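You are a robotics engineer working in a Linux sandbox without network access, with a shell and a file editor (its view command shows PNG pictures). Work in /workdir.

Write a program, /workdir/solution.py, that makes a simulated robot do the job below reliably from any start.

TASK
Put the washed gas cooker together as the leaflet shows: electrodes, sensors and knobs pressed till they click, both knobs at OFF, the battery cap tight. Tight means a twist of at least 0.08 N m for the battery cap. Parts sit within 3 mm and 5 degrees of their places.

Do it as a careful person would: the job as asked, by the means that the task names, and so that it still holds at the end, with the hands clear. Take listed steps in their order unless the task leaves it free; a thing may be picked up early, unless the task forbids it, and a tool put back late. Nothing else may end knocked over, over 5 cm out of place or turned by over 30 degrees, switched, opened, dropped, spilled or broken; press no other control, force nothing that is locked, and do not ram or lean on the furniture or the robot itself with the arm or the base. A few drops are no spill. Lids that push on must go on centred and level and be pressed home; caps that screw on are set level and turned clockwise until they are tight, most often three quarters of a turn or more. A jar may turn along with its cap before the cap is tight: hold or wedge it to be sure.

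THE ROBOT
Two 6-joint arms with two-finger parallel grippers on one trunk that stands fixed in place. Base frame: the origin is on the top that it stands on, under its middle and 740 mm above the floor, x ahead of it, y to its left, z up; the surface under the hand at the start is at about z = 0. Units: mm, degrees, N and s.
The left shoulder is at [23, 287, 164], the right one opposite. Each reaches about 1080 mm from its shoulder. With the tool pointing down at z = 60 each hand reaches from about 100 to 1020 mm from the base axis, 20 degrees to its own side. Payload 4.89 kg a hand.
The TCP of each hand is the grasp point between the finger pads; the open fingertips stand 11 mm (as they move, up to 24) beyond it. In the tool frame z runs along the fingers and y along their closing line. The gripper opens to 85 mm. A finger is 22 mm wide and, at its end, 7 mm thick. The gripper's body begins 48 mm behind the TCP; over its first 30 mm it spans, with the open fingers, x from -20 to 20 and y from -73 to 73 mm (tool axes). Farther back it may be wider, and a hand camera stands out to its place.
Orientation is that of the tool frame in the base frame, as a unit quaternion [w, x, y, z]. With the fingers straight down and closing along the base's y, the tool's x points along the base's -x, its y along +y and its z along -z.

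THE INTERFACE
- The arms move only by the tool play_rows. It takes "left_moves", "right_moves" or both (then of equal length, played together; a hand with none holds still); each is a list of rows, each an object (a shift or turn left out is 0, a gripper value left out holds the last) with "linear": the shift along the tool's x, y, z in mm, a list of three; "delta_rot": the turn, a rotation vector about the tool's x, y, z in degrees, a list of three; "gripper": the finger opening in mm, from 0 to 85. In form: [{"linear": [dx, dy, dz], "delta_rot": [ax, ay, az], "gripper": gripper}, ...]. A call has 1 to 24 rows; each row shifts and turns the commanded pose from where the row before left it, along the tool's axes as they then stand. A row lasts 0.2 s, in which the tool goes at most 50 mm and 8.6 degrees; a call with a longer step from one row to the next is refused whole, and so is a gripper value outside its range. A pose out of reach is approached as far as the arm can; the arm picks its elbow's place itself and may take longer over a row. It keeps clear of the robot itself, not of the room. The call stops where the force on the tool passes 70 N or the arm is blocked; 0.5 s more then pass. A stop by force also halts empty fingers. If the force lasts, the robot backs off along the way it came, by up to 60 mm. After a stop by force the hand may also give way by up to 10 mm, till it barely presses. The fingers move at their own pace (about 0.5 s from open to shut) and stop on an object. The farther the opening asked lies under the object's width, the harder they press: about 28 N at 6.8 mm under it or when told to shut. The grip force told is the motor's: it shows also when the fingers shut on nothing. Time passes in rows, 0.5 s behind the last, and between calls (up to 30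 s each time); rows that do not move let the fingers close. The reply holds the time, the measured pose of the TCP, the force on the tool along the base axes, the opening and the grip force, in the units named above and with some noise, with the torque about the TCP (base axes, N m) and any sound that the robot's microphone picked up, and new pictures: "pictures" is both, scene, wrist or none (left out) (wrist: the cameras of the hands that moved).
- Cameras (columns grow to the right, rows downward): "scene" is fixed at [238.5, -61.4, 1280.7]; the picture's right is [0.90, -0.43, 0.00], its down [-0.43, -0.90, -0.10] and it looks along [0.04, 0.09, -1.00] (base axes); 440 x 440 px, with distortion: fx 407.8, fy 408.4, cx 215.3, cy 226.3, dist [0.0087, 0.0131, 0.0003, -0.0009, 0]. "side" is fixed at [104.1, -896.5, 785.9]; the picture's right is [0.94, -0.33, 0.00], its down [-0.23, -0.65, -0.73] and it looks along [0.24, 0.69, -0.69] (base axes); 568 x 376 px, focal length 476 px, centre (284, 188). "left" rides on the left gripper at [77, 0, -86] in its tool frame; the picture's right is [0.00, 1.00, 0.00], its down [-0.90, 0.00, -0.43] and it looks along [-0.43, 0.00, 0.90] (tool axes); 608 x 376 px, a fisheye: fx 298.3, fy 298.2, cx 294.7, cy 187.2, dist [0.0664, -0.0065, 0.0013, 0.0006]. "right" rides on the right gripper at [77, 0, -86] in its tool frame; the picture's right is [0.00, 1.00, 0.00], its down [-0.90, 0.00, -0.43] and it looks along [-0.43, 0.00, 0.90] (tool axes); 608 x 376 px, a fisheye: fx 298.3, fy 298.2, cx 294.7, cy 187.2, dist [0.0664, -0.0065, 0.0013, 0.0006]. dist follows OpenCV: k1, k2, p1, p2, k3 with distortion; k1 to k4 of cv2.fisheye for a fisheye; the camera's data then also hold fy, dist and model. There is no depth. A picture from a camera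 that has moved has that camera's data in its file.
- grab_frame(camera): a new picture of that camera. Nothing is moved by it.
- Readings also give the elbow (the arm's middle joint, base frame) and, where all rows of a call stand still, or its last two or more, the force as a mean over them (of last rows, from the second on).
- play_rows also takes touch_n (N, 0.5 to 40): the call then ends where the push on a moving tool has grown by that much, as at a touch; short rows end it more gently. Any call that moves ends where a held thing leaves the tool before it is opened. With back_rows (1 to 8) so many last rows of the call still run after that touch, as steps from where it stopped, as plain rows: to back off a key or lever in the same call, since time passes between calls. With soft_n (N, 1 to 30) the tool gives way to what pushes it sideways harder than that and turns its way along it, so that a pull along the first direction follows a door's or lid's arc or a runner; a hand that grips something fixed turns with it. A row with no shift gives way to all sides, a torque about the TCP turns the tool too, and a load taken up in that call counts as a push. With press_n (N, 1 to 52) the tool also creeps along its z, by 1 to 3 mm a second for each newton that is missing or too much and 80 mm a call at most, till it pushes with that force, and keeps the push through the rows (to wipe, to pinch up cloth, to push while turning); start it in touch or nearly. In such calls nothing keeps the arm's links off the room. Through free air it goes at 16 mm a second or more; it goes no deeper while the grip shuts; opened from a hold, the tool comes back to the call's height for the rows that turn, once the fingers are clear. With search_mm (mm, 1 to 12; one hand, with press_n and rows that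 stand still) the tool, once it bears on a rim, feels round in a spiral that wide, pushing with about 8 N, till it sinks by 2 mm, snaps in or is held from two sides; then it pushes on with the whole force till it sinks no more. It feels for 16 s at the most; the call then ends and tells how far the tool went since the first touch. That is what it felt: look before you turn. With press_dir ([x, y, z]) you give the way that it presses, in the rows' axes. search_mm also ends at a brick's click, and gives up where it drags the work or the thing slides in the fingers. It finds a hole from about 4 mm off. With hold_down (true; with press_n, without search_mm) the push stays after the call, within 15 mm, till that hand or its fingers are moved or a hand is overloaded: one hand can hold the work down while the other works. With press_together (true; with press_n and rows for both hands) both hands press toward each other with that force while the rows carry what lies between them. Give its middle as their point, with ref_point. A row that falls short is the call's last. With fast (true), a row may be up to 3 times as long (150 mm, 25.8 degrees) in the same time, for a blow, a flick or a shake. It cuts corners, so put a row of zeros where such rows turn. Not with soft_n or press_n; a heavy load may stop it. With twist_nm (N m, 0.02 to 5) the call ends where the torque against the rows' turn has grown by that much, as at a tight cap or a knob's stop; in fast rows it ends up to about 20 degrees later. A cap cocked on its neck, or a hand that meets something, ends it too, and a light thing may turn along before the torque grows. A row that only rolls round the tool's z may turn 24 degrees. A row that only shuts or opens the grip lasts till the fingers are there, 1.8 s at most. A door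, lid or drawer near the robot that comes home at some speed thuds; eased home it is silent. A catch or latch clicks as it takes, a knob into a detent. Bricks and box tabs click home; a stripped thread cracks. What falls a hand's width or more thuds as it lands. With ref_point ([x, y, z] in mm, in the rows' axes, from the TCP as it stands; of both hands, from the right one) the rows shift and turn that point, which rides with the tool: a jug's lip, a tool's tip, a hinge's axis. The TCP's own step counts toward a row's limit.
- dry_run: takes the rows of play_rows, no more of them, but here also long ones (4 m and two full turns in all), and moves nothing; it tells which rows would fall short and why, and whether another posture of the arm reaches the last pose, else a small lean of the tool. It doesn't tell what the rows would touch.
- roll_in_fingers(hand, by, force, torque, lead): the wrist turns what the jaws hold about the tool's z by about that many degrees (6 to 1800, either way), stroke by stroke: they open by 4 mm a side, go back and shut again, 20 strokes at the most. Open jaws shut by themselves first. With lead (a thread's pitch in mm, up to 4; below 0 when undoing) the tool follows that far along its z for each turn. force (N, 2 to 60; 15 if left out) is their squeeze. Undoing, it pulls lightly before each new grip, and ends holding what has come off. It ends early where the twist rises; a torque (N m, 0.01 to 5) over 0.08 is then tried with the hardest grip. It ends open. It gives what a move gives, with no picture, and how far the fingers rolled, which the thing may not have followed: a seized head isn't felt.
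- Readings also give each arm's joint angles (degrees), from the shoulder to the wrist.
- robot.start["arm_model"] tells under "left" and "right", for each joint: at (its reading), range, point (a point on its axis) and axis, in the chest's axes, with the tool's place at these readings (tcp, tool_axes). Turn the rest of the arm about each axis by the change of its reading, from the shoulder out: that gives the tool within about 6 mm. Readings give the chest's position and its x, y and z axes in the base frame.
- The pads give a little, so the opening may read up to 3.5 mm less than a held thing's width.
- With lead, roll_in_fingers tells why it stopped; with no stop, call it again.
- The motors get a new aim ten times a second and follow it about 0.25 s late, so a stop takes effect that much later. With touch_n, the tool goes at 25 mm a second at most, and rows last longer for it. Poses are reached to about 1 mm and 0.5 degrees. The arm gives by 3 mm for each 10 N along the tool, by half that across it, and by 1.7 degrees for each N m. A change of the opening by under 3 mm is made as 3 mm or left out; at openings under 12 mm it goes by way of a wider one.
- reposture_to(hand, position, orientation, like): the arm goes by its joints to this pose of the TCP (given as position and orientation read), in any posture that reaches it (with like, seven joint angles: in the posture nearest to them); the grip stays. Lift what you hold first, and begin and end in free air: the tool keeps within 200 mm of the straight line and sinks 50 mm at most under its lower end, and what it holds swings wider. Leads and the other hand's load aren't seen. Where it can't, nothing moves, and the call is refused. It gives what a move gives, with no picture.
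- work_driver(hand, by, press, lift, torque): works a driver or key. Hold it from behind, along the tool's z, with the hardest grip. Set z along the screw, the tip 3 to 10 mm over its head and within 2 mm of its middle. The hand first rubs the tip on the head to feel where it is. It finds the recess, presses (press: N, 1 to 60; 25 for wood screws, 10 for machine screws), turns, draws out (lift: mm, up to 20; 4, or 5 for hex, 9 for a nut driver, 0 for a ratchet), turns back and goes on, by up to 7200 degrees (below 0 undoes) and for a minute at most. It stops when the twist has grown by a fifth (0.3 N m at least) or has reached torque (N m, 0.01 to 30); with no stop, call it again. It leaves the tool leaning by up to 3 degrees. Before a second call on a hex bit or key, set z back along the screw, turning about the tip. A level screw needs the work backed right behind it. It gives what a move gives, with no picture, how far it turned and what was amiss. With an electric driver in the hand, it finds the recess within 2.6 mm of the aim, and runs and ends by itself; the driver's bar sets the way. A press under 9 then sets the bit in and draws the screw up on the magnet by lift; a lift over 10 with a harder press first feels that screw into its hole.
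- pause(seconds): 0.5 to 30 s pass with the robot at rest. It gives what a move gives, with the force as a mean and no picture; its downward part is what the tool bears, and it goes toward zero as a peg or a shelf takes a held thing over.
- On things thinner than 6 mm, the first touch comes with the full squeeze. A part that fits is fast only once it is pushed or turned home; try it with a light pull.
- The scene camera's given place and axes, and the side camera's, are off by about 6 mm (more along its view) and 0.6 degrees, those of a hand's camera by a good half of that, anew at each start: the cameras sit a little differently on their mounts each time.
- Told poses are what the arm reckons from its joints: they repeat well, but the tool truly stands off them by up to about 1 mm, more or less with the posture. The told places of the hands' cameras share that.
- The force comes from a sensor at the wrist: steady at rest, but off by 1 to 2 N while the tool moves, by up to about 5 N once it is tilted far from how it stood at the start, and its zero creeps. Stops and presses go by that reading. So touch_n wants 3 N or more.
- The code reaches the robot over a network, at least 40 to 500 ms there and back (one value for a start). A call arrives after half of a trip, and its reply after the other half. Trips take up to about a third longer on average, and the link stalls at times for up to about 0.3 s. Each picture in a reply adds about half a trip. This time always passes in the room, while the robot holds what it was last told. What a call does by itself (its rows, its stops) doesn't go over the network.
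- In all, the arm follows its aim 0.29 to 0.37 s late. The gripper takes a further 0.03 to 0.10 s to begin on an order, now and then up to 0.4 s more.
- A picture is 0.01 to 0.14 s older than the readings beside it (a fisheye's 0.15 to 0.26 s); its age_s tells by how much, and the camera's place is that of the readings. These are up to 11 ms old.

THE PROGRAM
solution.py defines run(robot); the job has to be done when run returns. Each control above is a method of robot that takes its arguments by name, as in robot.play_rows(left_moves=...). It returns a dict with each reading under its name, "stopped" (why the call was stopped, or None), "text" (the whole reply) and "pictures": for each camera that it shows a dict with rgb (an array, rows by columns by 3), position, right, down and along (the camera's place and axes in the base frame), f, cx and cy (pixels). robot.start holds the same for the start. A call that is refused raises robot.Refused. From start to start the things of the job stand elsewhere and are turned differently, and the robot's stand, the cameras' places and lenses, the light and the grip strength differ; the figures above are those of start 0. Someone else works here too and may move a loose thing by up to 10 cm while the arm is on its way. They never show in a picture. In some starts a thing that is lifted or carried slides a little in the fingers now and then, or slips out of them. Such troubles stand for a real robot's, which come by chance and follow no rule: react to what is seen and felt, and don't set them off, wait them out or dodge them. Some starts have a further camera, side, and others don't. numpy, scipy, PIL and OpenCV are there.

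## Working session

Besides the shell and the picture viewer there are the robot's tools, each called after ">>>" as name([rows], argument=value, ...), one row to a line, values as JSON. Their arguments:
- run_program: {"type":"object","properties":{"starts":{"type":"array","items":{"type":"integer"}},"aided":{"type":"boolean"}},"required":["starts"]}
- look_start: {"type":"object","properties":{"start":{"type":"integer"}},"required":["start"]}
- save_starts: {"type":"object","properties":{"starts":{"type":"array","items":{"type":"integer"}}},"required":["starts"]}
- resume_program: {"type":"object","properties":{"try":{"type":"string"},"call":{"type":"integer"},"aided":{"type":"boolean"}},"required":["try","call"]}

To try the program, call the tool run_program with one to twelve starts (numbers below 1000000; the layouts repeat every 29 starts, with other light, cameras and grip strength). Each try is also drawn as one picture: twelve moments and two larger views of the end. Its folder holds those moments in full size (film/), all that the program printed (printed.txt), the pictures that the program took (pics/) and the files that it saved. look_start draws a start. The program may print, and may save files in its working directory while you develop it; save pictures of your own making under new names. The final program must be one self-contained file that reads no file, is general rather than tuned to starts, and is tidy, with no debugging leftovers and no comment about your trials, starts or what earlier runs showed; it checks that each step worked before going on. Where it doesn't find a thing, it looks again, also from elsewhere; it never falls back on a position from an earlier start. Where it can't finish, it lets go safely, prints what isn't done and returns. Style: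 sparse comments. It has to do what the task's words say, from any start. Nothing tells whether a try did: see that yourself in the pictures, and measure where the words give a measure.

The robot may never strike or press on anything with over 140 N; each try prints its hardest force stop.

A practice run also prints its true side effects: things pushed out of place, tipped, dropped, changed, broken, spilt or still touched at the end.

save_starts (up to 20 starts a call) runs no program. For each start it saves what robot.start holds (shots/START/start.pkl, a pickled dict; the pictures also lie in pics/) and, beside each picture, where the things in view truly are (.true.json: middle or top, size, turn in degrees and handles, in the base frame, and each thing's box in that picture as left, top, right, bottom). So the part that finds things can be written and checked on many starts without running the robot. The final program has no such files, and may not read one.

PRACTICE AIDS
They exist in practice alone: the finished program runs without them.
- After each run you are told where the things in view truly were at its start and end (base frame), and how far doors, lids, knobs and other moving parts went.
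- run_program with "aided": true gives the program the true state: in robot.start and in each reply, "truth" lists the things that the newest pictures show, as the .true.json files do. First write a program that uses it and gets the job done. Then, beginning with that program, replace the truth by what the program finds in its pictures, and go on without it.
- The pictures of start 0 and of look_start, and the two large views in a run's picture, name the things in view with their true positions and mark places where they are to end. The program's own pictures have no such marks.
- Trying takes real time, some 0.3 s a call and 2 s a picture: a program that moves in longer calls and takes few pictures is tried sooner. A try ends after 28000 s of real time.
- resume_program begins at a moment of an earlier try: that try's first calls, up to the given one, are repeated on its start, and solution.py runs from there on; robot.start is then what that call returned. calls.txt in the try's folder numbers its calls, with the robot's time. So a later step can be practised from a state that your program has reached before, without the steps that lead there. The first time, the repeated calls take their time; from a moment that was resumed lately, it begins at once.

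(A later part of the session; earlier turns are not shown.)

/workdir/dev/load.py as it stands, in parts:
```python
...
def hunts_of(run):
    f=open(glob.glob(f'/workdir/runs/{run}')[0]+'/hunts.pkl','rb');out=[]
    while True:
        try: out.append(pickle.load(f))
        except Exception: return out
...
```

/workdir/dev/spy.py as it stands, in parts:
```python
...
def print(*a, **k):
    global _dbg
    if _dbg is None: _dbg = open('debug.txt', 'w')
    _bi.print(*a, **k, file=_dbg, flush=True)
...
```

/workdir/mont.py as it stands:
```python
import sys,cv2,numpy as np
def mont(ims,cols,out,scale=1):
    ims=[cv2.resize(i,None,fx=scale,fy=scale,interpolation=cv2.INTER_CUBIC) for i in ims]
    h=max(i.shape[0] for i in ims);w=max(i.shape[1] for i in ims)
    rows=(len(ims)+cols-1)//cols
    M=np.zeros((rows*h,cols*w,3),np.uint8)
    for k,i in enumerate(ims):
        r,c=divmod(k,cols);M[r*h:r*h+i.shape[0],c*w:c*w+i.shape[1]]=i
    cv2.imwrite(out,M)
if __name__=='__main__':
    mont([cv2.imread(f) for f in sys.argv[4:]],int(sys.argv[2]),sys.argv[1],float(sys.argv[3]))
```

View /tmp/a.png

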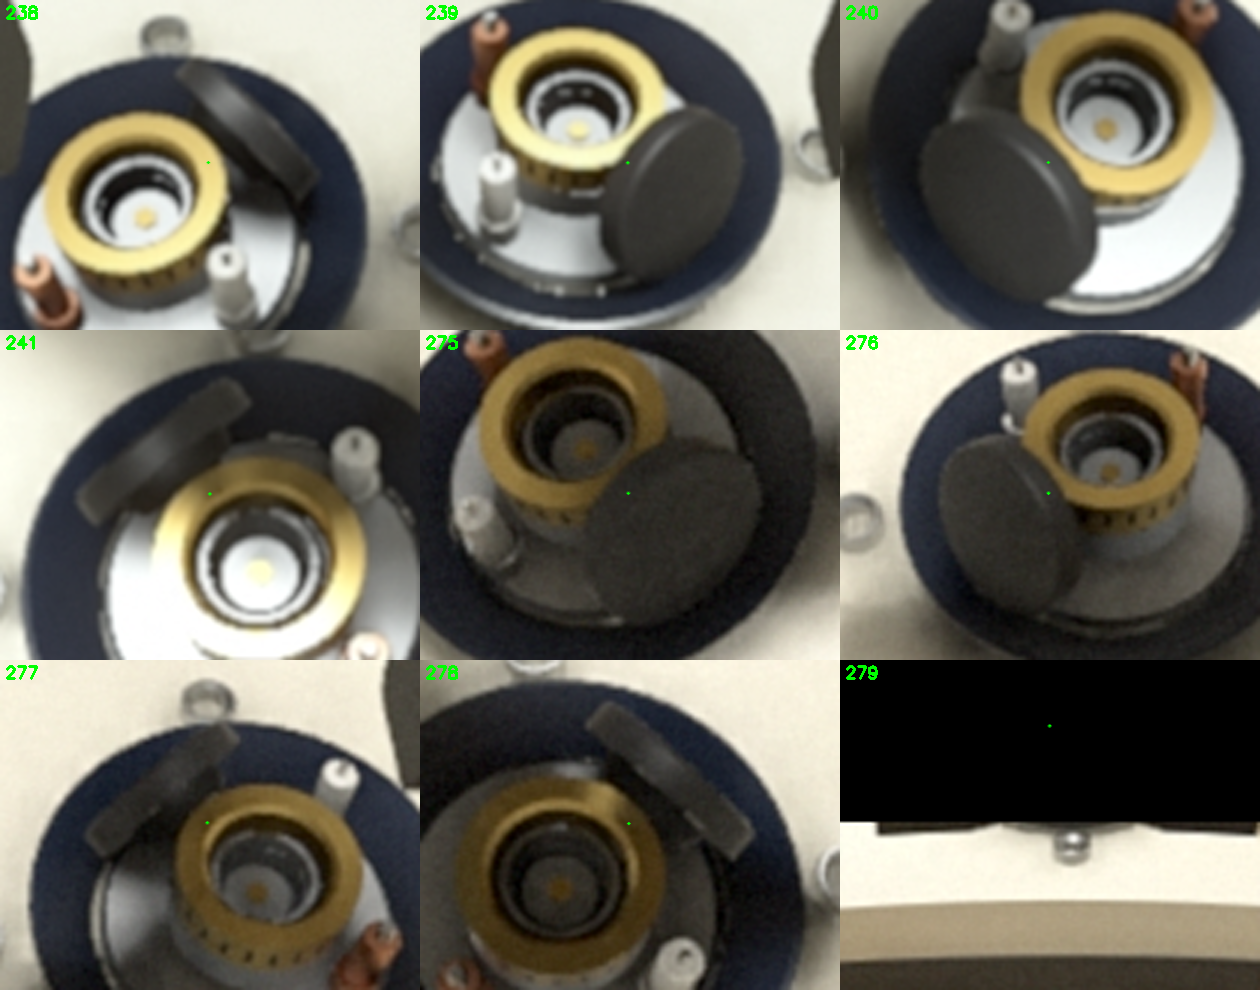

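```bash
cd /workdir && cat src/d_parts.py
```

```text
# ---------------------------------------------------------------- the cooker and its parts
# The cooker's frame lies in the middle of its plate, x to the rear, y to the left.

def tube(bore, radius, height):
    return Shape((bore, 0), (radius, 0), (radius, height), (bore, height))


def facing(yaw, lean=0.0, roll=0.0):
    """A hand that points down. Its camera trails the heading yaw; a positive lean lifts the camera."""
    return turn(Z, yaw) @ turn(X, roll) @ turn(Y, lean) @ DOWN


@dataclass
class Hold:
    """A way to grip a part: the tool's pose in the part's frame.

    The hand comes along its fingers from back mm away. Shutting may shift the part: the tool then has the pose shut."""
    pose: np.ndarray
    width: float
    opening: float
    cost: float = 0
    shut: np.ndarray = None
    back: float = 0

    @property
    def carrying(self):
        return replace(self, pose=self.pose if self.shut is None else self.shut,
                       opening=min(self.opening, self.width + 13, self.width * 2.5))

    def turned(self, T, cost=0):
        return replace(self, pose=T @ self.pose, shut=T @ self.carrying.pose, cost=self.cost + cost)


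@dataclass(eq=False)
class Kind:
    """A round part. The fingers reach down its widest wall to the height reach; entry is the depth of its seat."""
    name: str
    colour: str
    shape: Shape
    reach: float
    entry: float
    push: float = 6
    turns = np.arange(0, 360, 15)
    look_back = 55
    drop = 0
    round = True

    @property
    def clicks(self):
        return self.push >= 20

    @property
    def thickness(self):
        """What lies between the fingers."""
        return 2 * self.shape.radius if self.shape.bore < 30 else 5

    @property
    def wall(self):
        """The heights between which the part is widest."""
        heights = self.shape.profile[self.shape.profile[:, 0] > self.shape.radius - 1.5, 1]
        return heights.min(), heights.max()

    @property
    def reversal(self):
        """Turns the part upside down about the middle of its widest wall."""
        return shift(z=sum(self.wall)) @ turn(X, 180)

    def edges(self, eye):
        return self.shape.edges(eye)

    def outline(self, eye):
        edges = self.edges(eye)
        return edges[edges[:, 2] > 0.45 * self.shape.height] if eye[2] > 2 * norm(eye[:2]) else edges

    def skin(self, eye):
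        """Points on the surface that show the part's colour."""
        p = self.shape.profile
        if abs(eye[2]) < 0.4 * norm(eye[:2]):
            return compass(heading_of(eye) + np.arange(-35, 36, 5)) * self.shape.radius + Z * np.mean(self.wall)
        areas = (p[:, 0] ** 2 - np.roll(p[:, 0], -1) ** 2) * np.sign(eye[2])
        return circle(*(p + np.roll(p, -1, 0))[areas.argmax()] / 2, count=24)[:, :3]

    def patches(self, eye, lying):
        return [(self.colour, self.skin(eye))]

    def corners(self):
        return self.shape.corners

    def surface(self):
        return self.shape.surface

    def hull(self):
        r, h = self.shape.radius, self.shape.height
        return np.vstack([circle(r, z, count=int(max(6, r / 2)))[:, :3] for z in (0, h)])

    def pieces(self):
        """Convex pieces that together cover the part."""
        if self.shape.bore < 30:
            return [self.hull()]
        return [np.vstack([compass([a, a + 22.5]) * r + z * Z for r, z in self.shape.profile])
                for a in np.arange(0, 360, 22.5)]

    def bears(self, T, xy):
        return norm(xy - T[:2, 3]) < self.shape.radius

    def posts(self, T):
        """The part as obstacles."""
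        if tilt_of(T) < 4:
            return self.upright_posts(T)
        return [(x, y, 0, 3, z) for x, y, z in apply(T, self.corners())]

    def upright_posts(self, T):
        return self.shape.posts(T[:3, 3])

    def laid(self, T):
        """The part in the attitude T with its middle over the origin and its lowest point at z = 0."""
        x, y, _ = apply(T, Z * self.shape.height / 2)
        return shift(-x, -y, -apply(T, self.corners())[:, 2].min()) @ T

    def restings(self):
        return [shift()]

    def tumblings(self):
        """Attitudes that stand for all in which the part may lie after a fall, by their tilt."""
        return {tilt: [self.laid(turn(Z, yaw) @ turn(Y, -tilt)) for yaw in np.arange(count) * 360 / count]
                for tilt, count in ((0, 1), (14, 6), (28, 10), (45, 12), (66, 16), (90, 16))}

    def alikes(self, T):
        """The poses that have much the same outline, the likeliest first."""
        return [T, T @ self.reversal]

    def across(self, reach, lean, room=13):
        width = 2 * self.shape.radius
        corner = np.sign(lean) * np.interp(abs(lean), (0, 12, 22, 42, 55), (0, 3, 7, 7, 9))
        drop = (11 - abs(corner)) * np.sin(np.radians(abs(lean)))
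        pose = shift(z=reach + drop) @ facing(0, lean) @ shift(x=corner, z=-fingertip(width))
        return Hold(pose, width, min(width + room, 85), abs(lean) / 4)

    def holds(self, thing):
        """Grips that serve to fit the part. The wrist can turn the battery cap only if the hand is upright."""
        leans = () if self is BATTERY_CAP else (12, 22, 32, 42, -12, -22, -32)
        return [self.across(self.reach, 0)] + [self.across(self.reach, lean).turned(shift(), 12 * (self is KNOB))
                                               for lean in leans]

    def shifting_holds(self, thing, rng=None):
        """Grips that only lift the part out of a tight place, or turn it over."""
        low, high = self.wall
        holds = [self.across(reach, lean, room).turned(shift(), cost + (13 - room) / 2)
                 for reach, cost in ((low + 1.2, 0), (max(high - 9, low + 2.5), 3), (high - 3.5, 9))
                 for lean in (0, 22, -22, 42, -42, 60, -52) for room in (13, 6)]
        return [hold.turned(self.reversal) for hold in holds] if thing.overturned else holds


class SpillRing(Kind):
    """Too wide for the jaws; it hangs level when the pads lie flat on its sloping wall."""
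    look_back = 85
    drop = 4.5

    @property
    def reversal(self):
        return shift(z=self.shape.height) @ turn(X, 180)

    def pinch(self, roll, depth):
        """A hand that rolls less than the wall slopes gets deeper; the ring then swings until its wall lies flat."""
        width = 5 + (41 - roll) / 5.5
        pose = shift(y=-self.shape.radius, z=14.2) @ facing(0, roll=roll) @ shift(y=width / 2 - 0.7, z=depth - fingertip(5))
        shut = shift(y=1.35 - self.shape.radius, z=14.2) @ facing(0, roll=41) @ shift(z=depth - fingertip(5))
        return [Hold(pose @ T, 5, width + 7.5, cost, shut @ T) for T, cost in ((shift(), 0), (turn(Z, 180), 1))]

    def holds(self, thing):
        return self.pinch(8, 12)

    def shifting_holds(self, thing, rng=None):
        middle = shift(y=-(self.shape.bore + 8.4), z=7.4)
        if thing.overturned:
            return [hold.turned(middle @ turn(X, 180) @ inverse(middle)) for hold in self.pinch(41, 7)]
        return self.holds(thing) + [hold.turned(shift(), cost) for roll, depth, cost in (
            (-5, 11, 4), (22, 10, 6), (8, 8.5, 12), (35, 7.5, 14)) for hold in self.pinch(roll, depth)]


class PanSupport(Kind):
    """A ring with four fins; it is gripped by one of them."""
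    turns = np.arange(0, 360, 90)
    look_back = 120
    round = False

    def edges(self, eye):
        edges = [self.shape.edges(eye - 10.5 * Z) + np.r_[10.5 * Z, 0, 0, 0]]
        for yaw in self.turns:
            T = turn(Z, yaw)
            near = 2.55 * np.sign(apply(inverse(T), eye)[1])
            edges.append(moved(T, np.vstack([
                segment((31, -near, 58.3), (75, -near, 58.3)), segment((31, near, 46.8), (65, near, 46.8)),
                segment((30.5, -2, 58.3), (30.5, 2, 58.3), 1.3), segment((75.3, -2, 58.3), (75.3, 2, 58.3), 1.3)])))
        return np.vstack(edges)

    def skin(self, eye):
        return super().skin(eye) + 10.5 * Z

    def corners(self):
        fins = [compass(self.turns) * r + z * Z for r, z in [(72, 0), (75, 38)] + [(r, 58) for r in range(31, 76, 11)]]
        return np.vstack(fins + [super().corners() + 10.5 * Z])

    def surface(self):
        return self.corners()

    def hull(self):
        return np.vstack([circle(76, 10, count=32)[:, :3]] + [compass(self.turns) * 74 + z * Z for z in (0, 58)])

    def pieces(self):
        fin = [(x, y, z) for y in (-3, 3) for x, z in ((30, 46), (30, 59), (76, 59), (76, 46))]
        leg = list(itertools.product((65, 76), (-3, 3), (0, 59)))
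        return ([piece + 10.5 * Z for piece in super().pieces()]
                + [apply(turn(Z, yaw), piece) for yaw in self.turns for piece in (fin, leg)])

    def upright_posts(self, T):
        fins = apply(T, [out * r for out in compass(self.turns) for r in range(33, 76, 8)])
        return [(*T[:2, 3], 67, 76, T[2, 3] + 18)] + [(x, y, 0, 4.5, z + 59) for x, y, z in fins]

    def restings(self):
        return [turn(Z, yaw) for yaw in range(0, 90, 6)]

    def alikes(self, T):
        return [T @ turn(Z, yaw) for yaw in range(0, 90, 10)]

    def holds(self, thing):
        return [Hold(shift(x=-43, z=self.reach) @ facing(yaw, lean) @ shift(z=-fingertip(5)), 5, 20, cost)
                for yaw, lean, cost in ((0, 0, 0), (180, 0, 2), (0, 20, 5), (0, -20, 5), (180, 20, 6), (180, -20, 6))]

    def shifting_holds(self, thing, rng=None):
        return self.holds(thing) + [Hold(shift(x=-60, z=47) @ facing(yaw, lean) @ shift(z=-fingertip(5)), 5, 20, 9)
                                    for yaw in (0, 180) for lean in (0, 45, -45)]


class Rod(Kind):
    """A slim part. Lying (x up), it is gripped with a leaning hand, so that it can be stood up."""

    def skin(self, eye, heights=(17, 20, 23, 26)):
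        spots = compass(heading_of(eye) + np.array([-25, 0, 25])) * self.shape.radius
        return np.vstack([spots + Z * z for z in heights])

    def patches(self, eye, lying):
        top = circle(self.shape.radius * 0.7, self.shape.profile[:, 1][-4], count=12)[:, :3]
        flank = [(self.colour, self.skin(eye))] * int(eye[2] < 5 * norm(eye[:2]))
        return flank + [('white' if self is BATTERY else self.colour, top)] * int(eye[2] > 2 * norm(eye[:2]))

    def posts(self, T):
        if tilt_of(T) < 20:
            return self.upright_posts(T)
        spots = apply(T, np.outer(np.linspace(0.1, 0.9, 6) * self.shape.height, Z))
        return [(x, y, 0, self.shape.radius, z + self.shape.radius) for x, y, z in spots]

    def restings(self):
        return [self.laid(turn(Z, yaw) @ LYING) for yaw in range(0, 360, 15)] + [shift()] * (self is BATTERY)

    def tumblings(self):
        return {tilt: [self.laid(turn(Z, yaw) @ turn(Y, tilt - 90) @ LYING) for yaw in np.arange(count) * 360 / count]
                for tilt, count in ((0, 1), (42, 12), (68, 24), (90, 24))}

    def alikes(self, T):
        return super().alikes(T) if tilt_of(T) > 25 else [T]

    def holds(self, thing):
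        if not thing.lying:
            return super().holds(thing)
        r, holds = self.shape.radius, []
        for lean in (30, 25, 36, 42, 20):
            along = self.reach + min(1.8 * r / np.tan(np.radians(lean)), 19.5)
            pose = shift(0.5 - r, 0, along) @ inverse(LYING) @ facing(180, -lean) @ shift(x=-11, z=-fingertip(2 * r))
            holds.append(Hold(pose, 2 * r, 2 * r + 9, abs(lean - 30) / 3))
        return holds

    def lying_hold(self, yaw, lean, aside, room=9):
        """A grip whose closing line is turned by yaw from across the part. The part lies aside of the pads' middle."""
        r, length, askew = self.shape.radius, self.shape.height, abs(wrap(yaw, 180))
        (cos, sin, _), (upright, slanted, _) = compass([askew, lean])
        width = 2 * r if askew <= 45 else length * sin
        opening = max(2 * r, min(length, 22 / max(cos, 0.1)) * sin + 2 * r * cos * (askew < 70)) + room
        depth = (r - 0.5 - 11 * abs(slanted) + aside * slanted) / upright
        pose, shut = (shift(z=length * (0.56 if askew < 45 else 0.5)) @ inverse(LYING) @ facing(a, lean)
                      @ shift(x=aside, z=depth - fingertip(width))
                      for a in (yaw, yaw - wrap(yaw, 180) * (askew <= 45)))
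        cost = np.interp(askew, (0, 30, 45, 60, 75, 90), (0, 3, 12, 14, 6, 5)) + abs(lean) / 5 + (9 - room)
        return Hold(pose, width, opening, cost + abs(aside - 7 * np.sign(lean)) / 2, shut)

    def shifting_holds(self, thing, rng=None):
        """A lying part may be lifted across its width, by its ends, or askew. With rng, the grips are drawn at
        random from all that would do."""
        if not thing.lying:
            return super().shifting_holds(thing)
        askew = [(0, 0), (0, 5), (15, 7), (30, 7), (42, 7), (55, 7)]
        across = askew + [(0, 12), (15, 0), (30, 12)]
        by_ends = [(0, 0), (0, 4.5), (0, 8), (10, 5), (10, -2), (25, 7), (42, 8), (55, 8)]
        styles = {0: across, 15: askew, 30: askew, 45: askew[:4], 60: askew[:2], 75: askew[:2], 90: by_ends}
        grips = [(yaw, *style) for yaw in range(0, 360, 15) for lean, aside in styles[abs(wrap(yaw, 180))]
                 for style in {(lean, aside), (-lean, -aside)}]
        if rng:
            yaws = np.r_[rng.uniform(0, 360, 1500), rng.normal(90, 5, 400), rng.normal(270, 5, 400)]
            drawn = np.column_stack([yaws, rng.normal(0, 16, len(yaws)), rng.uniform(-14, 14, len(yaws))])
            grips = [(*grip, 5.5) for grip in drawn if self.grasps(*grip)]
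        holds = [self.lying_hold(*grip) for grip in grips]
        return holds + [hold.turned(shift(x=self.shape.radius - 2), 10) for hold in holds if thing.perched]

    def grasps(self, yaw, lean, aside):
        """Whether both pads would meet the lying part."""
        askew = abs(wrap(yaw, 180))
        swing = np.cos(np.radians(askew)) * self.shape.height / 2 * (askew > 45)
        lift = 11 * abs(np.sin(np.radians(lean))) - (aside - swing * np.sign(lean)) * np.sin(np.radians(lean))
        return abs(aside) + swing < (14 - askew / 6 if askew <= 45 else 10) and lift < self.shape.radius - 1.5


class Battery(Rod):
    """Blue, with a white band at its plus end, which belongs on top."""

    def edges(self, eye):
        band = circle(self.shape.radius, 34)
        return np.vstack([super().edges(eye), band[np.sum(band[:, :2] * (eye - band[:, :3])[:, :2], 1) > norm(eye)]])

    def patches(self, eye, lying):
        if lying:
            return [('bright blue', self.skin(eye, (6, 13, 20, 27))), ('white', self.skin(eye, (39, 42, 45)))]
        return super().patches(eye, lying)


class Rack(Kind):
    round = False

    def restings(self):
        return [turn(Z, yaw) for yaw in range(-90, 90, 3)]

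    def bears(self, T, xy):
        return np.all(np.abs((xy - T[:2, 3]) @ T[:2, :2]) < (18, 90), -1)

    def skin(self, eye):
        return np.array([(x, y, 17.8) for x in (-11, 11) for y in range(-80, 81, 20)])

    def hull(self):
        return np.array(list(itertools.product((-18, 18), range(-90, 91, 45), (0, 17.8))))

    def edges(self, eye):
        corners = [(18, 90, 17.8), (-18, 90, 17.8), (-18, -90, 17.8), (18, -90, 17.8)]
        return np.vstack([segment(a, b, 5) for a, b in zip(corners, np.roll(corners, 1, 0))]
                         + [circle(2.5, 17.8, (0, y), 10) for y in RACK_HOLES])

    def upright_posts(self, T):
        return [(x, y, 0, 7, 18) for x, y, _ in apply(T, [(x, y, 0) for x in (-11.5, 0, 11.5)
                                                          for y in np.linspace(-84, 84, 21)])]


# Redness, yellowness and lightness against the table's wood: the usual values and their spread.
COLOURS = {'navy': ((-0.17, -0.39, -1.05), (0.06, 0.1, 0.35)), 'black': ((-0.1, -0.19, -0.8), (0.06, 0.08, 0.35)),
           'grey': ((-0.12, -0.21, 0.1), (0.06, 0.08, 0.4)), 'white': ((-0.1, -0.17, 0.3), (0.06, 0.08, 0.3)),
           'brass': ((0.04, 0.26, 0), (0.09, 0.2, 0.45)), 'copper': ((0.26, 0.1, -0.25), (0.11, 0.13, 0.4)),
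           'red': ((0.8, -0.1, -0.5), (0.35, 0.2, 0.5)), 'wood': ((0.08, 0.03, 0), (0.08, 0.1, 0.4)),
           'blue': ((-0.2, -0.3, -0.85), (0.17, 0.22, 0.35)), 'bright blue': ((-0.5, -0.5, -0.5), (0.2, 0.15, 0.4))}
PLANES = np.array([4, 8, 13, 18, 24, 50, 58, 66, 70, 75, 80, 85, 112, 120])
LYING = turn(Z, 180) @ turn(Y, -90)
PINS = SENSOR, ELECTRODE = [
    Rod(name, colour, Shape((0, 0), (2.1, 0), (2.1, 9), (4.4, 9), (4.4, 28), (tip, 28), (tip, 33), (0, 33)), 12.5, 9, 24)
    for name, colour, tip in (('flame sensor', 'copper', 1.8), ('spark electrode', 'white', 1.2))]
BATTERY = Battery('battery', 'blue', Shape((0, 0), (7, 0), (7, 48.7), (2.5, 48.7), (2.5, 50), (0, 50)), 40, 42)
BATTERY_CAP = Kind('battery cap', 'red', tube(0, 14.1, 23.8), 8, 11, 4)
BEZEL = Kind('knob bezel', 'grey', Shape((9, 0), (26.4, 0), (26.2, 7), (9, 8.1)), 1.2, 9)
KNOB = Kind('gas knob', 'black', Shape((0, 0), (19.1, 0), (17.7, 23.7), (0, 23.7)), 8, 15, 24)
PAN_SUPPORT = PanSupport('pan support', 'black', tube(67.6, 75.5, 7), 43, 8)
RACK = Rack('rack', 'wood', tube(0, 18, 18), 0, 0)
RACK_HOLES = (-72, -36, 36, 72)


class Burner:
    def __init__(self, size, y, grown):
        self.centre = np.array([40, y, 0])
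        g = grown
        self.disc = Shape((0, 0), (38.8 + g, 0), (38.8 + g, 5.1), (10, 6), (10, 15), (8.4, 17), (0, 17))
        self.sockets = [self.centre + compass(a) * (31.45 + g) for a in (-45, 45)]
        self.cups = self.centre + compass([0, 90, 180, 270]) * 72
        self.stem = np.array([-83, y, 0])
        self.spill_ring = SpillRing(f'{size} spill ring', 'navy', Shape(
            (40.25 + g, 1), (46 + g, 0), (55.9 + g, 14.2), (53.5 + g, 14.2)), 0, 42)
        collar = [(21, 14.7), (20.8, 20.2), (18.2, 20.4), (18.2, 15), (10.9, 15)] if g else [
            (13.5, 14.5), (13.4, 19.8), (11.2, 20)]
        self.head = Kind(f'{size} burner head', 'grey', Shape(
            (10.9, 0), (21.9 + g, 0), (21.9 + g, 14.6), *collar), 3, 12)
        self.flame_ring = Kind(f'{size} flame ring', 'brass', Shape(
            (14.4 + g, 0), (22 + g, 0), (22 + g, 11.5), (15.3 + g, 11)), 2, 7)
        self.cap = Kind(f'{size} burner cap', 'black', Shape(
            (0, 0), (13 + g, 0), (13 + g, 6.5), (22 + g, 6.5), (22 + g, 14), (0, 14)), 7.5, 8)


BURNERS = [Burner('large', 103, 7.05), Burner('small', -103, 0)]
PLATE = np.array([(130, 209.7, 0), (-130, 209.7, 0), (-130, -209.7, 0), (130, -209.7, 0)])
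PLATE_HEIGHT = 61.5
PLATE_RIM = np.vstack([segment(a, b, 6) for a, b in zip(PLATE, np.roll(PLATE, 1, 0))])
BODY = np.vstack([PLATE_RIM[:, :3], PLATE_RIM[:, :3] - PLATE_HEIGHT * Z])
SOCKET, CUP, BATTERY_TUBE = tube(2.6, 5.8, 15.4), tube(6.2, 8.2, 6.6), tube(7.7, 10, 8.1)
STEM = Shape((0, 0), (8.35, 0), (8.35, 6.2), (3, 8), (3, 23.5), (0, 23.5))
FITTINGS = [(BATTERY_TUBE, np.array([-83, 0, 0]))] + [
    fitting for b in BURNERS for fitting in [(b.disc, b.centre), (STEM, b.stem)]
    + [(SOCKET, p) for p in b.sockets] + [(CUP, p) for p in b.cups]]


def cooker_edges(eye):
    return np.vstack([PLATE_RIM] + [circle(3, 0, (-116.3, b.centre[1])) for b in BURNERS]
                     + [shape.edges(eye - p) + np.r_[p, 0, 0, 0] for shape, p in FITTINGS])


@dataclass(eq=False)
class Seat:
    """Where a part belongs, in the cooker's frame."""
    kind: Kind
    pose: np.ndarray
    thing: object = None


def seats():
    """All places, in the leaflet's order."""
    out = [Seat(kind, frame(b.sockets[i] + 6.5 * Z)) for i, kind in enumerate((SENSOR, ELECTRODE)) for b in BURNERS]
    for name, z in (('spill_ring', 0), ('head', 6), ('flame_ring', 20.6), ('cap', 25.6)):
        out += [Seat(getattr(b, name), frame(b.centre + z * Z)) for b in BURNERS]
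    out += [Seat(PAN_SUPPORT, frame(b.centre)) for b in BURNERS]
    out += [Seat(BEZEL, frame(b.stem)) for b in BURNERS] + [Seat(BATTERY, shift(-83, 0, -29.5))]
    return out + [Seat(KNOB, frame(b.stem + 9.6 * Z, 180 * Z)) for b in BURNERS] + [Seat(BATTERY_CAP, shift(-83, 0, 0))]


@dataclass(eq=False)
class Thing:
    kind: Kind
    pose: np.ndarray
    score: float = 1
    seated: bool = False
    doubted: bool = False
    fast: bool = False
    pushed: bool = False

    @property
    def lying(self):
        return isinstance(self.kind, Rod) and 25 < tilt_of(self.pose) < 155

    @property
    def overturned(self):
        return not self.lying and tilt_of(self.pose) > 112

    @property
    def perched(self):
        """Whether it rests askew or on something else."""
        if self.lying:
            return self.middle[2] > self.kind.shape.radius + 3
        return tilt_of(self.pose) > 7

    @property
    def middle(self):
        return apply(self.pose, Z * self.kind.shape.height / 2)

    def beside(self, other):
        return norm((other.middle - self.middle)[:2]) < 9 + min(self.kind.shape.radius, other.kind.shape.radius) / 3

    def sits_at(self, goal):
        D = inverse(goal) @ self.pose
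        turned = abs(wrap(heading_of(D[:3, 0]), 90 if self.kind is PAN_SUPPORT else 360))
        if turned > 5 and self.kind in (PAN_SUPPORT, KNOB):
            return False
        aside = inverse(goal)[:3] @ np.r_[self.middle, 1] - Z * self.kind.shape.height / 2
        return norm(aside[:2]) < 2.7 and abs(aside[2]) < 3 and tilt_of(D) < (9 if self.kind in PINS else 4.5)

    def edges(self, eye):
        """A slim part that stands in the rack shows only what is above it."""
        edges = self.kind.edges(eye)
        racked = isinstance(self.kind, Rod) and not self.lying and 2 < self.pose[2, 3] < 12
        return edges[edges[:, 2] + self.pose[2, 3] > 17.5] if racked else edges

    def turned(self):
        """The poses that look alike, or nearly."""
        return [self.pose] if self.lying else [self.pose @ turn(Z, a) for a in self.kind.turns]
```

```bash
cd /workdir && cat src/e_find.py; cat dev/heval.py; ls hunts | wc -l
```

```text
# ---------------------------------------------------------------- finding things

class Chart:
    """A patch of the table as a grid: rows along x, columns along y."""

    def __init__(self, low, high, pitch):
        self.pitch = pitch
        axes = (np.arange(a, b, pitch).astype(np.float32) for a, b in zip(low, high))
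        self.xy = np.stack(np.meshgrid(*axes, indexing='ij'), -1)

    def points(self, z, window=np.s_[:, :]):
        return np.insert(self.xy[window], 2, z, -1)

    def picture(self, view, z, window=np.s_[:, :]):
        """What a view shows on a level plane, and where it is not hidden."""
        uv = view.project(self.points(z, window))
        return sample(view.rgb, uv), cv2.erode(sample(view.free, uv), np.ones((5, 5), np.uint8))

    def stamp(self, points, values, size):
        """A correlation kernel that holds the values at the points."""
        half = int(size / self.pitch) + 2
        kernel = np.zeros((2 * half + 1, 2 * half + 1), np.float32)
        np.add.at(kernel, tuple((points[:, :2] / self.pitch + half).round().astype(int).T), values)
        return kernel


def correlate(image, kernel):
    return cv2.filter2D(image.astype(np.float32), -1, kernel, borderType=cv2.BORDER_CONSTANT)


def slopes(image, blur):
    image = cv2.GaussianBlur(image, (0, 0), blur)
    return np.stack([cv2.Sobel(image, cv2.CV_32F, 0, 1), cv2.Sobel(image, cv2.CV_32F, 1, 0)]) / 8


def find_cooker(views, low, high, pitch):
    """Seeks the pale plate with its two burner discs; gives its pose."""
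    chart = Chart(np.array(low) - 230, np.array(high) + 230, pitch)
    outline = np.vstack([segment(a, b, 3) for a, b in zip(PLATE, np.roll(PLATE, -1, 0))])
    rims = np.vstack([circle(b.disc.radius, 0, b.centre[:2]) for b in BURNERS])
    inward, warmer, seen = 0, 0, 0
    for view in views:
        rgb, free = chart.picture(view, PLATE_HEIGHT)
        pale, warm = slopes(np.log(rgb[..., 2] + 10), 1.2), slopes(hue_of(rgb).sum(-1), 1.2)
        inward, warmer = (total + free * g / (norm(g, 0) + soft)
                          for total, g, soft in ((inward, pale, 0.03), (warmer, warm, 0.015)))
        seen = seen + free
    inward, warmer = (total / np.maximum(seen, 1) ** 0.5 for total in (inward, warmer))
    best, edge = (-1, None), int(230 / pitch)
    for yaw in np.arange(-16, 16.1, 2):
        score = 0
        for field, edges, sign in ((inward, outline, 1), (warmer, outline, -1), (warmer, rims, -1)):
            edges = moved(turn(Z, yaw), edges)
            normals = sign * np.cross(Z, edges[:, 3:]) / len(edges) / 3
            score = score + sum(correlate(field[i], chart.stamp(edges, normals[:, i], 250)) for i in (0, 1))
        score = score[edge:-edge, edge:-edge]
        if score.max() > best[0]:
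            spot = chart.xy[edge:-edge, edge:-edge].reshape(-1, 2)[score.argmax()]
            best = score.max(), upright(*spot, PLATE_HEIGHT, yaw)
    return best[1]


def sharpness(eye, points):
    return np.interp(norm(points - eye), (120, 330, 440), (3, 1, 0))


class Search:
    """Seeks parts in a patch of the table, in several views at once."""
    BORDER = 50

    def __init__(self, views, low, high, planes=PLANES):
        self.views, self.planes = views, planes
        self.charts = {pitch: Chart(low, high, pitch) for pitch in (1, 2)}
        self.fields = {}

    def field(self, z, pitch):
        """Edge directions on a level plane, as cosine and sine of the doubled angle; off-plane edges fade."""
        if (z, pitch) not in self.fields:
            chart = self.charts[pitch]
            total = np.zeros((3, *chart.xy.shape[:2]), np.float32)
            for view in self.views:
                first, last = ((view.eye[:2] + d - chart.xy[0, 0]) // pitch for d in (-310, 310))
                window = tuple(slice(int(max(a, 0)), int(max(b, 0))) for a, b in zip(first, last))
                if chart.xy[window].size:
                    rgb, free = chart.picture(view, z, window)
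                    tones = np.dstack([np.log(rgb.mean(-1) + 10), hue_of(rgb) * np.float32(2)])
                    a, b = slopes(tones, 0.8)
                    strength = (a * a + b * b).sum(-1) + 0.05 ** 2
                    weight = free * sharpness(view.eye, chart.points(z, window))
                    total[:, *window] += weight * np.stack([(a * a - b * b).sum(-1), (2 * a * b).sum(-1), strength]) / strength
            self.fields[z, pitch] = [np.pad(part / (total[2] + 0.15), self.BORDER) for part in total[:2]]
        return self.fields[z, pitch]

    def match(self, kind, T, pitch):
        """How well the outline of a part in the attitude T meets the edges, all over the chart."""
        edges = moved(T, kind.outline(apply(inverse(T), 1e4 * Z)))
        a, b = edges[:, 3], edges[:, 4]
        weights = np.column_stack([b * b - a * a, -2 * a * b]) / (a * a + b * b).sum()
        levels = self.planes[np.abs(edges[:, 2:3] - self.planes).argmin(1)]
        rows, columns = self.charts[pitch].xy.shape[:2]
        score = np.zeros((rows, columns), np.float32)
        for (i, j), z, pair in zip((edges[:, :2] / pitch + self.BORDER).round().astype(int), levels, weights):
            for field, weight in zip(self.field(z, pitch), pair):
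                cv2.scaleAdd(field[i:i + rows, j:j + columns], weight, score, score)
        return score

    def candidates(self, kind, restings, allowed, count):
        """The poses at which a part, resting in one of the given ways, matches best. allowed maps xy to a mask, or
        to one for each resting."""
        pitch = 1 if kind.shape.radius < 10 else 2
        xy = self.charts[pitch].xy
        best, which = np.zeros(xy.shape[:2], np.float32), np.zeros(xy.shape[:2], int)
        for index, (T, mask) in enumerate(zip(restings, np.broadcast_to(allowed(xy), (len(restings), *best.shape)))):
            score = self.match(kind, T, pitch) * mask if mask.any() else 0
            which[score > best] = index
            best = np.maximum(score, best)
        poses = []
        while len(poses) < count and best.any():
            i, j = map(int, np.unravel_index(best.argmax(), best.shape))
            poses.append(shift(*xy[i, j]) @ restings[which[i, j]])
            cv2.circle(best, (j, i), int(np.clip(kind.shape.radius, 12, 20) / pitch), 0, -1)
        return poses


def tone_of(view, points):
    points = points[view.shows(points)]
    if len(points) < 4:
        return np.full(3, np.nan)
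    rgb = sample(view.rgb, view.project(points))
    return np.median(np.column_stack([hue_of(rgb), np.log(rgb.mean(1) + 10)]), 0)


def colour_match(kind, T, view):
    """How well a part's colours suit its kind, taken against the wood round it or else the table's usual tone."""
    middle = apply(T, Z * kind.shape.height / 2)
    floor = PLATE_HEIGHT * (middle[2] > PLATE_HEIGHT)
    grounds = [tone_of(view, circle(max(kind.shape.radius, 12) + 10, floor, middle[:2], 32)[:, :3])]
    if view.wood is not None:
        grounds += [view.wood, np.r_[view.wood[:2], grounds[0][2] - 0.3]]
    misfits = [(tone_of(view, apply(T, points)) - grounds - COLOURS[colour][0]) / COLOURS[colour][1]
               for colour, points in kind.patches(apply(inverse(T), view.eye), 50 < tilt_of(T) < 130)]
    return np.nan_to_num(np.exp(-0.75 * np.mean(np.square(misfits), (0, 2)))).max()


def stem_contrast(view, T):
    """How much the end of a lying pin's stem stands out. Its other end is shorter, and would leave this spot bare."""
    def across(heights):
        spots = np.array([[(0, y, z) for y in np.arange(-6, 6.1, 0.75)] for z in heights])
        rgb = sample(view.rgb, view.project(apply(T, spots))).mean(0)
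        tones = np.column_stack([3 * hue_of(rgb), np.log(rgb.mean(1) + 10)])
        return tones - np.linspace(tones[:3].mean(0), tones[-3:].mean(0), len(tones))

    stem, beyond = across((1, 1.8, 2.6, 3.4)), across((-3, -2.2, -1.4))
    return min(norm(stem)[6:11].mean(), norm((stem - beyond)[7:10].mean(0)))


def best_views(thing, views, count, least=0.4, share=0.3):
    probes = apply(thing.pose, thing.kind.hull())
    worth = [sharpness(v.eye, thing.middle) * max(v.shows(probes).mean() - least, 0) for v in views]
    return [views[i] for i in np.argsort(worth)[::-1][:count] if worth[i] > share * max(worth)]


def judge(thing, views, spans=(4, 3, 2, 1.5)):
    """Fits a resting part to the best views of it; gives the pose and a score, or no score if none shows it."""
    kind, T, views = thing.kind, thing.pose, best_views(thing, views, 3)
    if not views:
        return T, None
    middle, results = shift(*thing.middle), []
    for start in [T, T @ kind.reversal] if thing.lying else [T]:
        def pose_of(x):
            return middle @ upright(x[0], x[1], 0, x[2]) @ inverse(middle) @ start

        x, met, _ = fit(views, thing.edges, pose_of, np.zeros(3),
                        (3, 3, 8 if thing.lying or not kind.round else 0.001), spans)
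        colours = [colour_match(kind, pose_of(x), view) for view in views]
        score = met * ((max(colours) + np.mean(colours)) / 2) ** 0.5
        stem = np.mean([stem_contrast(view, pose_of(x)) for view in views]) if kind in PINS else 0
        results.append((score + stem, pose_of(x), score))
    judge.last = [r[0] for r in results], met, colours  #D
    return max(results, key=lambda result: result[0])[1:]


def line_up_knob(view, T):
    """Turns a knob's pose so that its x lies along the white line; also tells how well the line was seen."""
    guesses = [T @ turn(Z, angle) @ shift(9, aside, 24) for angle in range(0, 360, 3) for aside in range(-3, 4)]
    spots = np.array([(x, y, 0) for x in range(-6, 7, 2) for y in (-3.2, -1.1, 1.1, 3.2)])
    rgb = sample(view.rgb, view.project(np.array([apply(guess, spots) for guess in guesses])))
    light = np.log(rgb.mean(-1) + 10).reshape(len(guesses), -1, 4)
    middle = guesses[np.minimum(light[..., 1] - light[..., 0], light[..., 2] - light[..., 3]).sum(1).argmax()]
    sides = np.vstack([segment((-6.5, y, 0), (6.5, y, 0), 0.5) for y in (-2, 2)])
    middle, met, seen = refine([view], lambda eye: sides, middle, (0, 2, 3, 0, 0, 30), (4, 3, 2, 1.5, 1.5, 1.5))
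    return T @ turn(Z, heading_of((inverse(T) @ middle)[:3, 0])), met * seen
import os;os.environ['OMP_NUM_THREADS']='1';os.environ['OPENBLAS_NUM_THREADS']='1'
import sys,time,builtins; sys.path.insert(0,'/workdir/dev')
import load
from load import *
from multiprocessing import Pool
cv2.setNumThreads(1);load.print=lambda *a,**k:None
for a in sys.argv[3:]: exec(a,load.__dict__)
def one(o):
    h=hunt(o[0]+'_e');t0=time.process_time();F=Tracker(h['bench']).fallen(h['k'],h['views'],h['spot'][:2])
    return o,[(t.pose,t.middle,t.score,getattr(t,'why',None),getattr(t,'each',None)) for t in F],time.process_time()-t0
S=[o for o in pk('/workdir/hunts/set.pkl') if re.search(sys.argv[2],o[0]+' '+o[1])]
with Pool(2) as p: R=p.map(one,S,1)
pickle.dump(R,open('/tmp/'+sys.argv[1]+'.pk','wb'))
392
```

```bash
cd /workdir && cat dev/spy.py; cat > dev/t61.py <<'E'
import sys; sys.path.insert(0,'/workdir/dev')
from load import *
import load
run='024_start94'
H=hunts_of(run)
print([(h[0],h[1],h[2]) if not isinstance(h,dict) else list(h) for h in H[:2]])
E
python3 dev/t61.py 2>&1 | cut -c1-400
```

```text
import pickle as _pk, time as _time, builtins as _bi, os as _os, traceback as _tb
_dbg = None
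def print(*a, **k):
    global _dbg
    if _dbg is None: _dbg = open('debug.txt', 'w')
    _bi.print(*a, **k, file=_dbg, flush=True)
np.set_printoptions(suppress=True, linewidth=200)
DROP = 0
CAP = 2300
def _state(job):
    b = job.bench
    return dict(cooker=b.cooker, span=b.span, things=[(t.kind.name, t.pose, t.score, t.seated, t.doubted, t.fast, t.pushed) for t in b.things],
                seats=[b.things.index(s.thing) if s.thing else None for s in b.seats],
                hands=[(h.mount, h.calibrated, h.aim, h.first_pose, b.things.index(h.held) if h.held else None, h.in_hand) for h in b.hands])
class _TimeUp(Exception): pass
class Spy:
    def __init__(s,robot):
        global _dbg
        _dbg = None
        s._r=robot;s.start=robot.start;s.Refused=robot.Refused;s.n=0;s.f=open('log.pkl','wb');s.g=open('states.pkl','wb');s.h=open('hunts.pkl','wb');s.t=0
        _pk.dump(('start',{},robot.start,''),s.f);s.tag='';s.t0=_time.time();s.retries=0;s.drops=0;s.skipped=[];s.real=0;s.here=0
        s.rng=np.random.default_rng(int(abs(sum(robot.start['left_position']))*10+robot.start['pictures']['left']['rgb'].sum()))
    def attach(s,job):
        s.job=job;fill=job.fill;assemble=job.assemble
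        def safe():
            try: assemble()
            except _TimeUp: _bi.print('TIME UP at',s.tag)
            except Trouble: raise
            except Exception: _bi.print(_tb.format_exc()[-900:])
        job.assemble=safe
        if not DROP: return
        def lenient(seat):
            i=job.bench.seats.index(seat);s.here=0
            if any(j in s.skipped for j in {8:[6],9:[7],10:[6,8],11:[7,9],17:[14],18:[15],19:[16]}.get(i,[])): return s.skipped.append(i)
            try: fill(seat)
            except Trouble as e: print('SKIP',e);s.skipped.append(i);job.scout.fruitless=0
        job.fill=lenient
        def everywhere(kind): job.scout.fruitless=3
        job.scout.search_everywhere=everywhere
    def mark(s,job,seat,attempt):
        i=job.bench.seats.index(seat);s.tag=f'{i} {seat.kind.name}'
        if not any(t.kind is seat.kind and t.sits_at(job.bench.cooker@seat.pose) for t in job.bench.loose):
            print('==',s.tag,attempt,'#',s.n,s.t);s.retries+=attempt>0
            _pk.dump((s.n,s.t,i,_state(job)),s.g);s.g.flush()
        if s.t>CAP: raise _TimeUp
        if DROP and attempt>11: raise Trouble('too many')
    def note_hunt(s,tr,what,kind,spot,count):
        print('  hunt',what,kind.name,np.round(spot),count,'#',s.n,'cpu',round(_time.process_time()))
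        _pk.dump((s.n,what,kind.name,spot,count,_state(s.job)),s.h);s.h.flush()
    def finish(s,job):
        print('END',s.n,s.t,round(_time.time()-s.t0),round(_time.process_time()))
        _bi.print('seated',sum(bool(x.thing) for x in job.bench.seats),'retries',s.retries,'drops',s.real,s.drops,'skipped',s.skipped)
    def raw(s,name,kw):
        s.n+=1
        r=getattr(s._r,name)(**kw)
        _pk.dump((name,kw,r,s.tag),s.f);s.f.flush();s.t=r.get('time_s',s.t);s.last=r
        extra={k:v for k,v in r.items() if not k.startswith(('left_','right_','chest','text','pictures','time','stopped','truth','head pan','every row','stops so far')) and 'joints allow' not in k and 'hardest' not in k}
        if 'leant' in r.get('text',''): _bi.print('LEANT',s.n,s.tag)
        if r['stopped'] or extra: print('   #%d'%s.n,name,{k:v for k,v in kw.items() if 'moves' not in k},str(r['stopped'])[:110],extra or '')
        return r
    def __getattr__(s,name):
        def call(**kw):
            h=next((h for h in s.job.bench.hands if h.held and h.side+'_moves' in kw),None)
            if DROP and h and s.here<2 and not h.lost and not {'touch_n','press_n'}&set(kw) and len(kw[h.side+'_moves'])>=7 and s.rng.uniform()<DROP/(1+2*s.here):
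                rows=[dict(r) for r in kw[h.side+'_moves']];k=s.rng.integers(2,len(rows));rows[k]['gripper']=float(min(85,h.width+12));s.drops+=1;s.here+=1
                print('  INJECT row',k,'of',len(rows))
                s.raw(name,{h.side+'_moves':rows[:k+2]})
                r=dict(s.raw(name,{h.side+'_moves':[{'gripper':0}]}));r['stopped']='the held thing left the tool'
                return r
            r=s.raw(name,kw);s.real+='left the tool' in str(r['stopped'])
            return r
        return call
[(140, 'examine', 'large spill ring'), (146, 'verify', 'large spill ring')]
```

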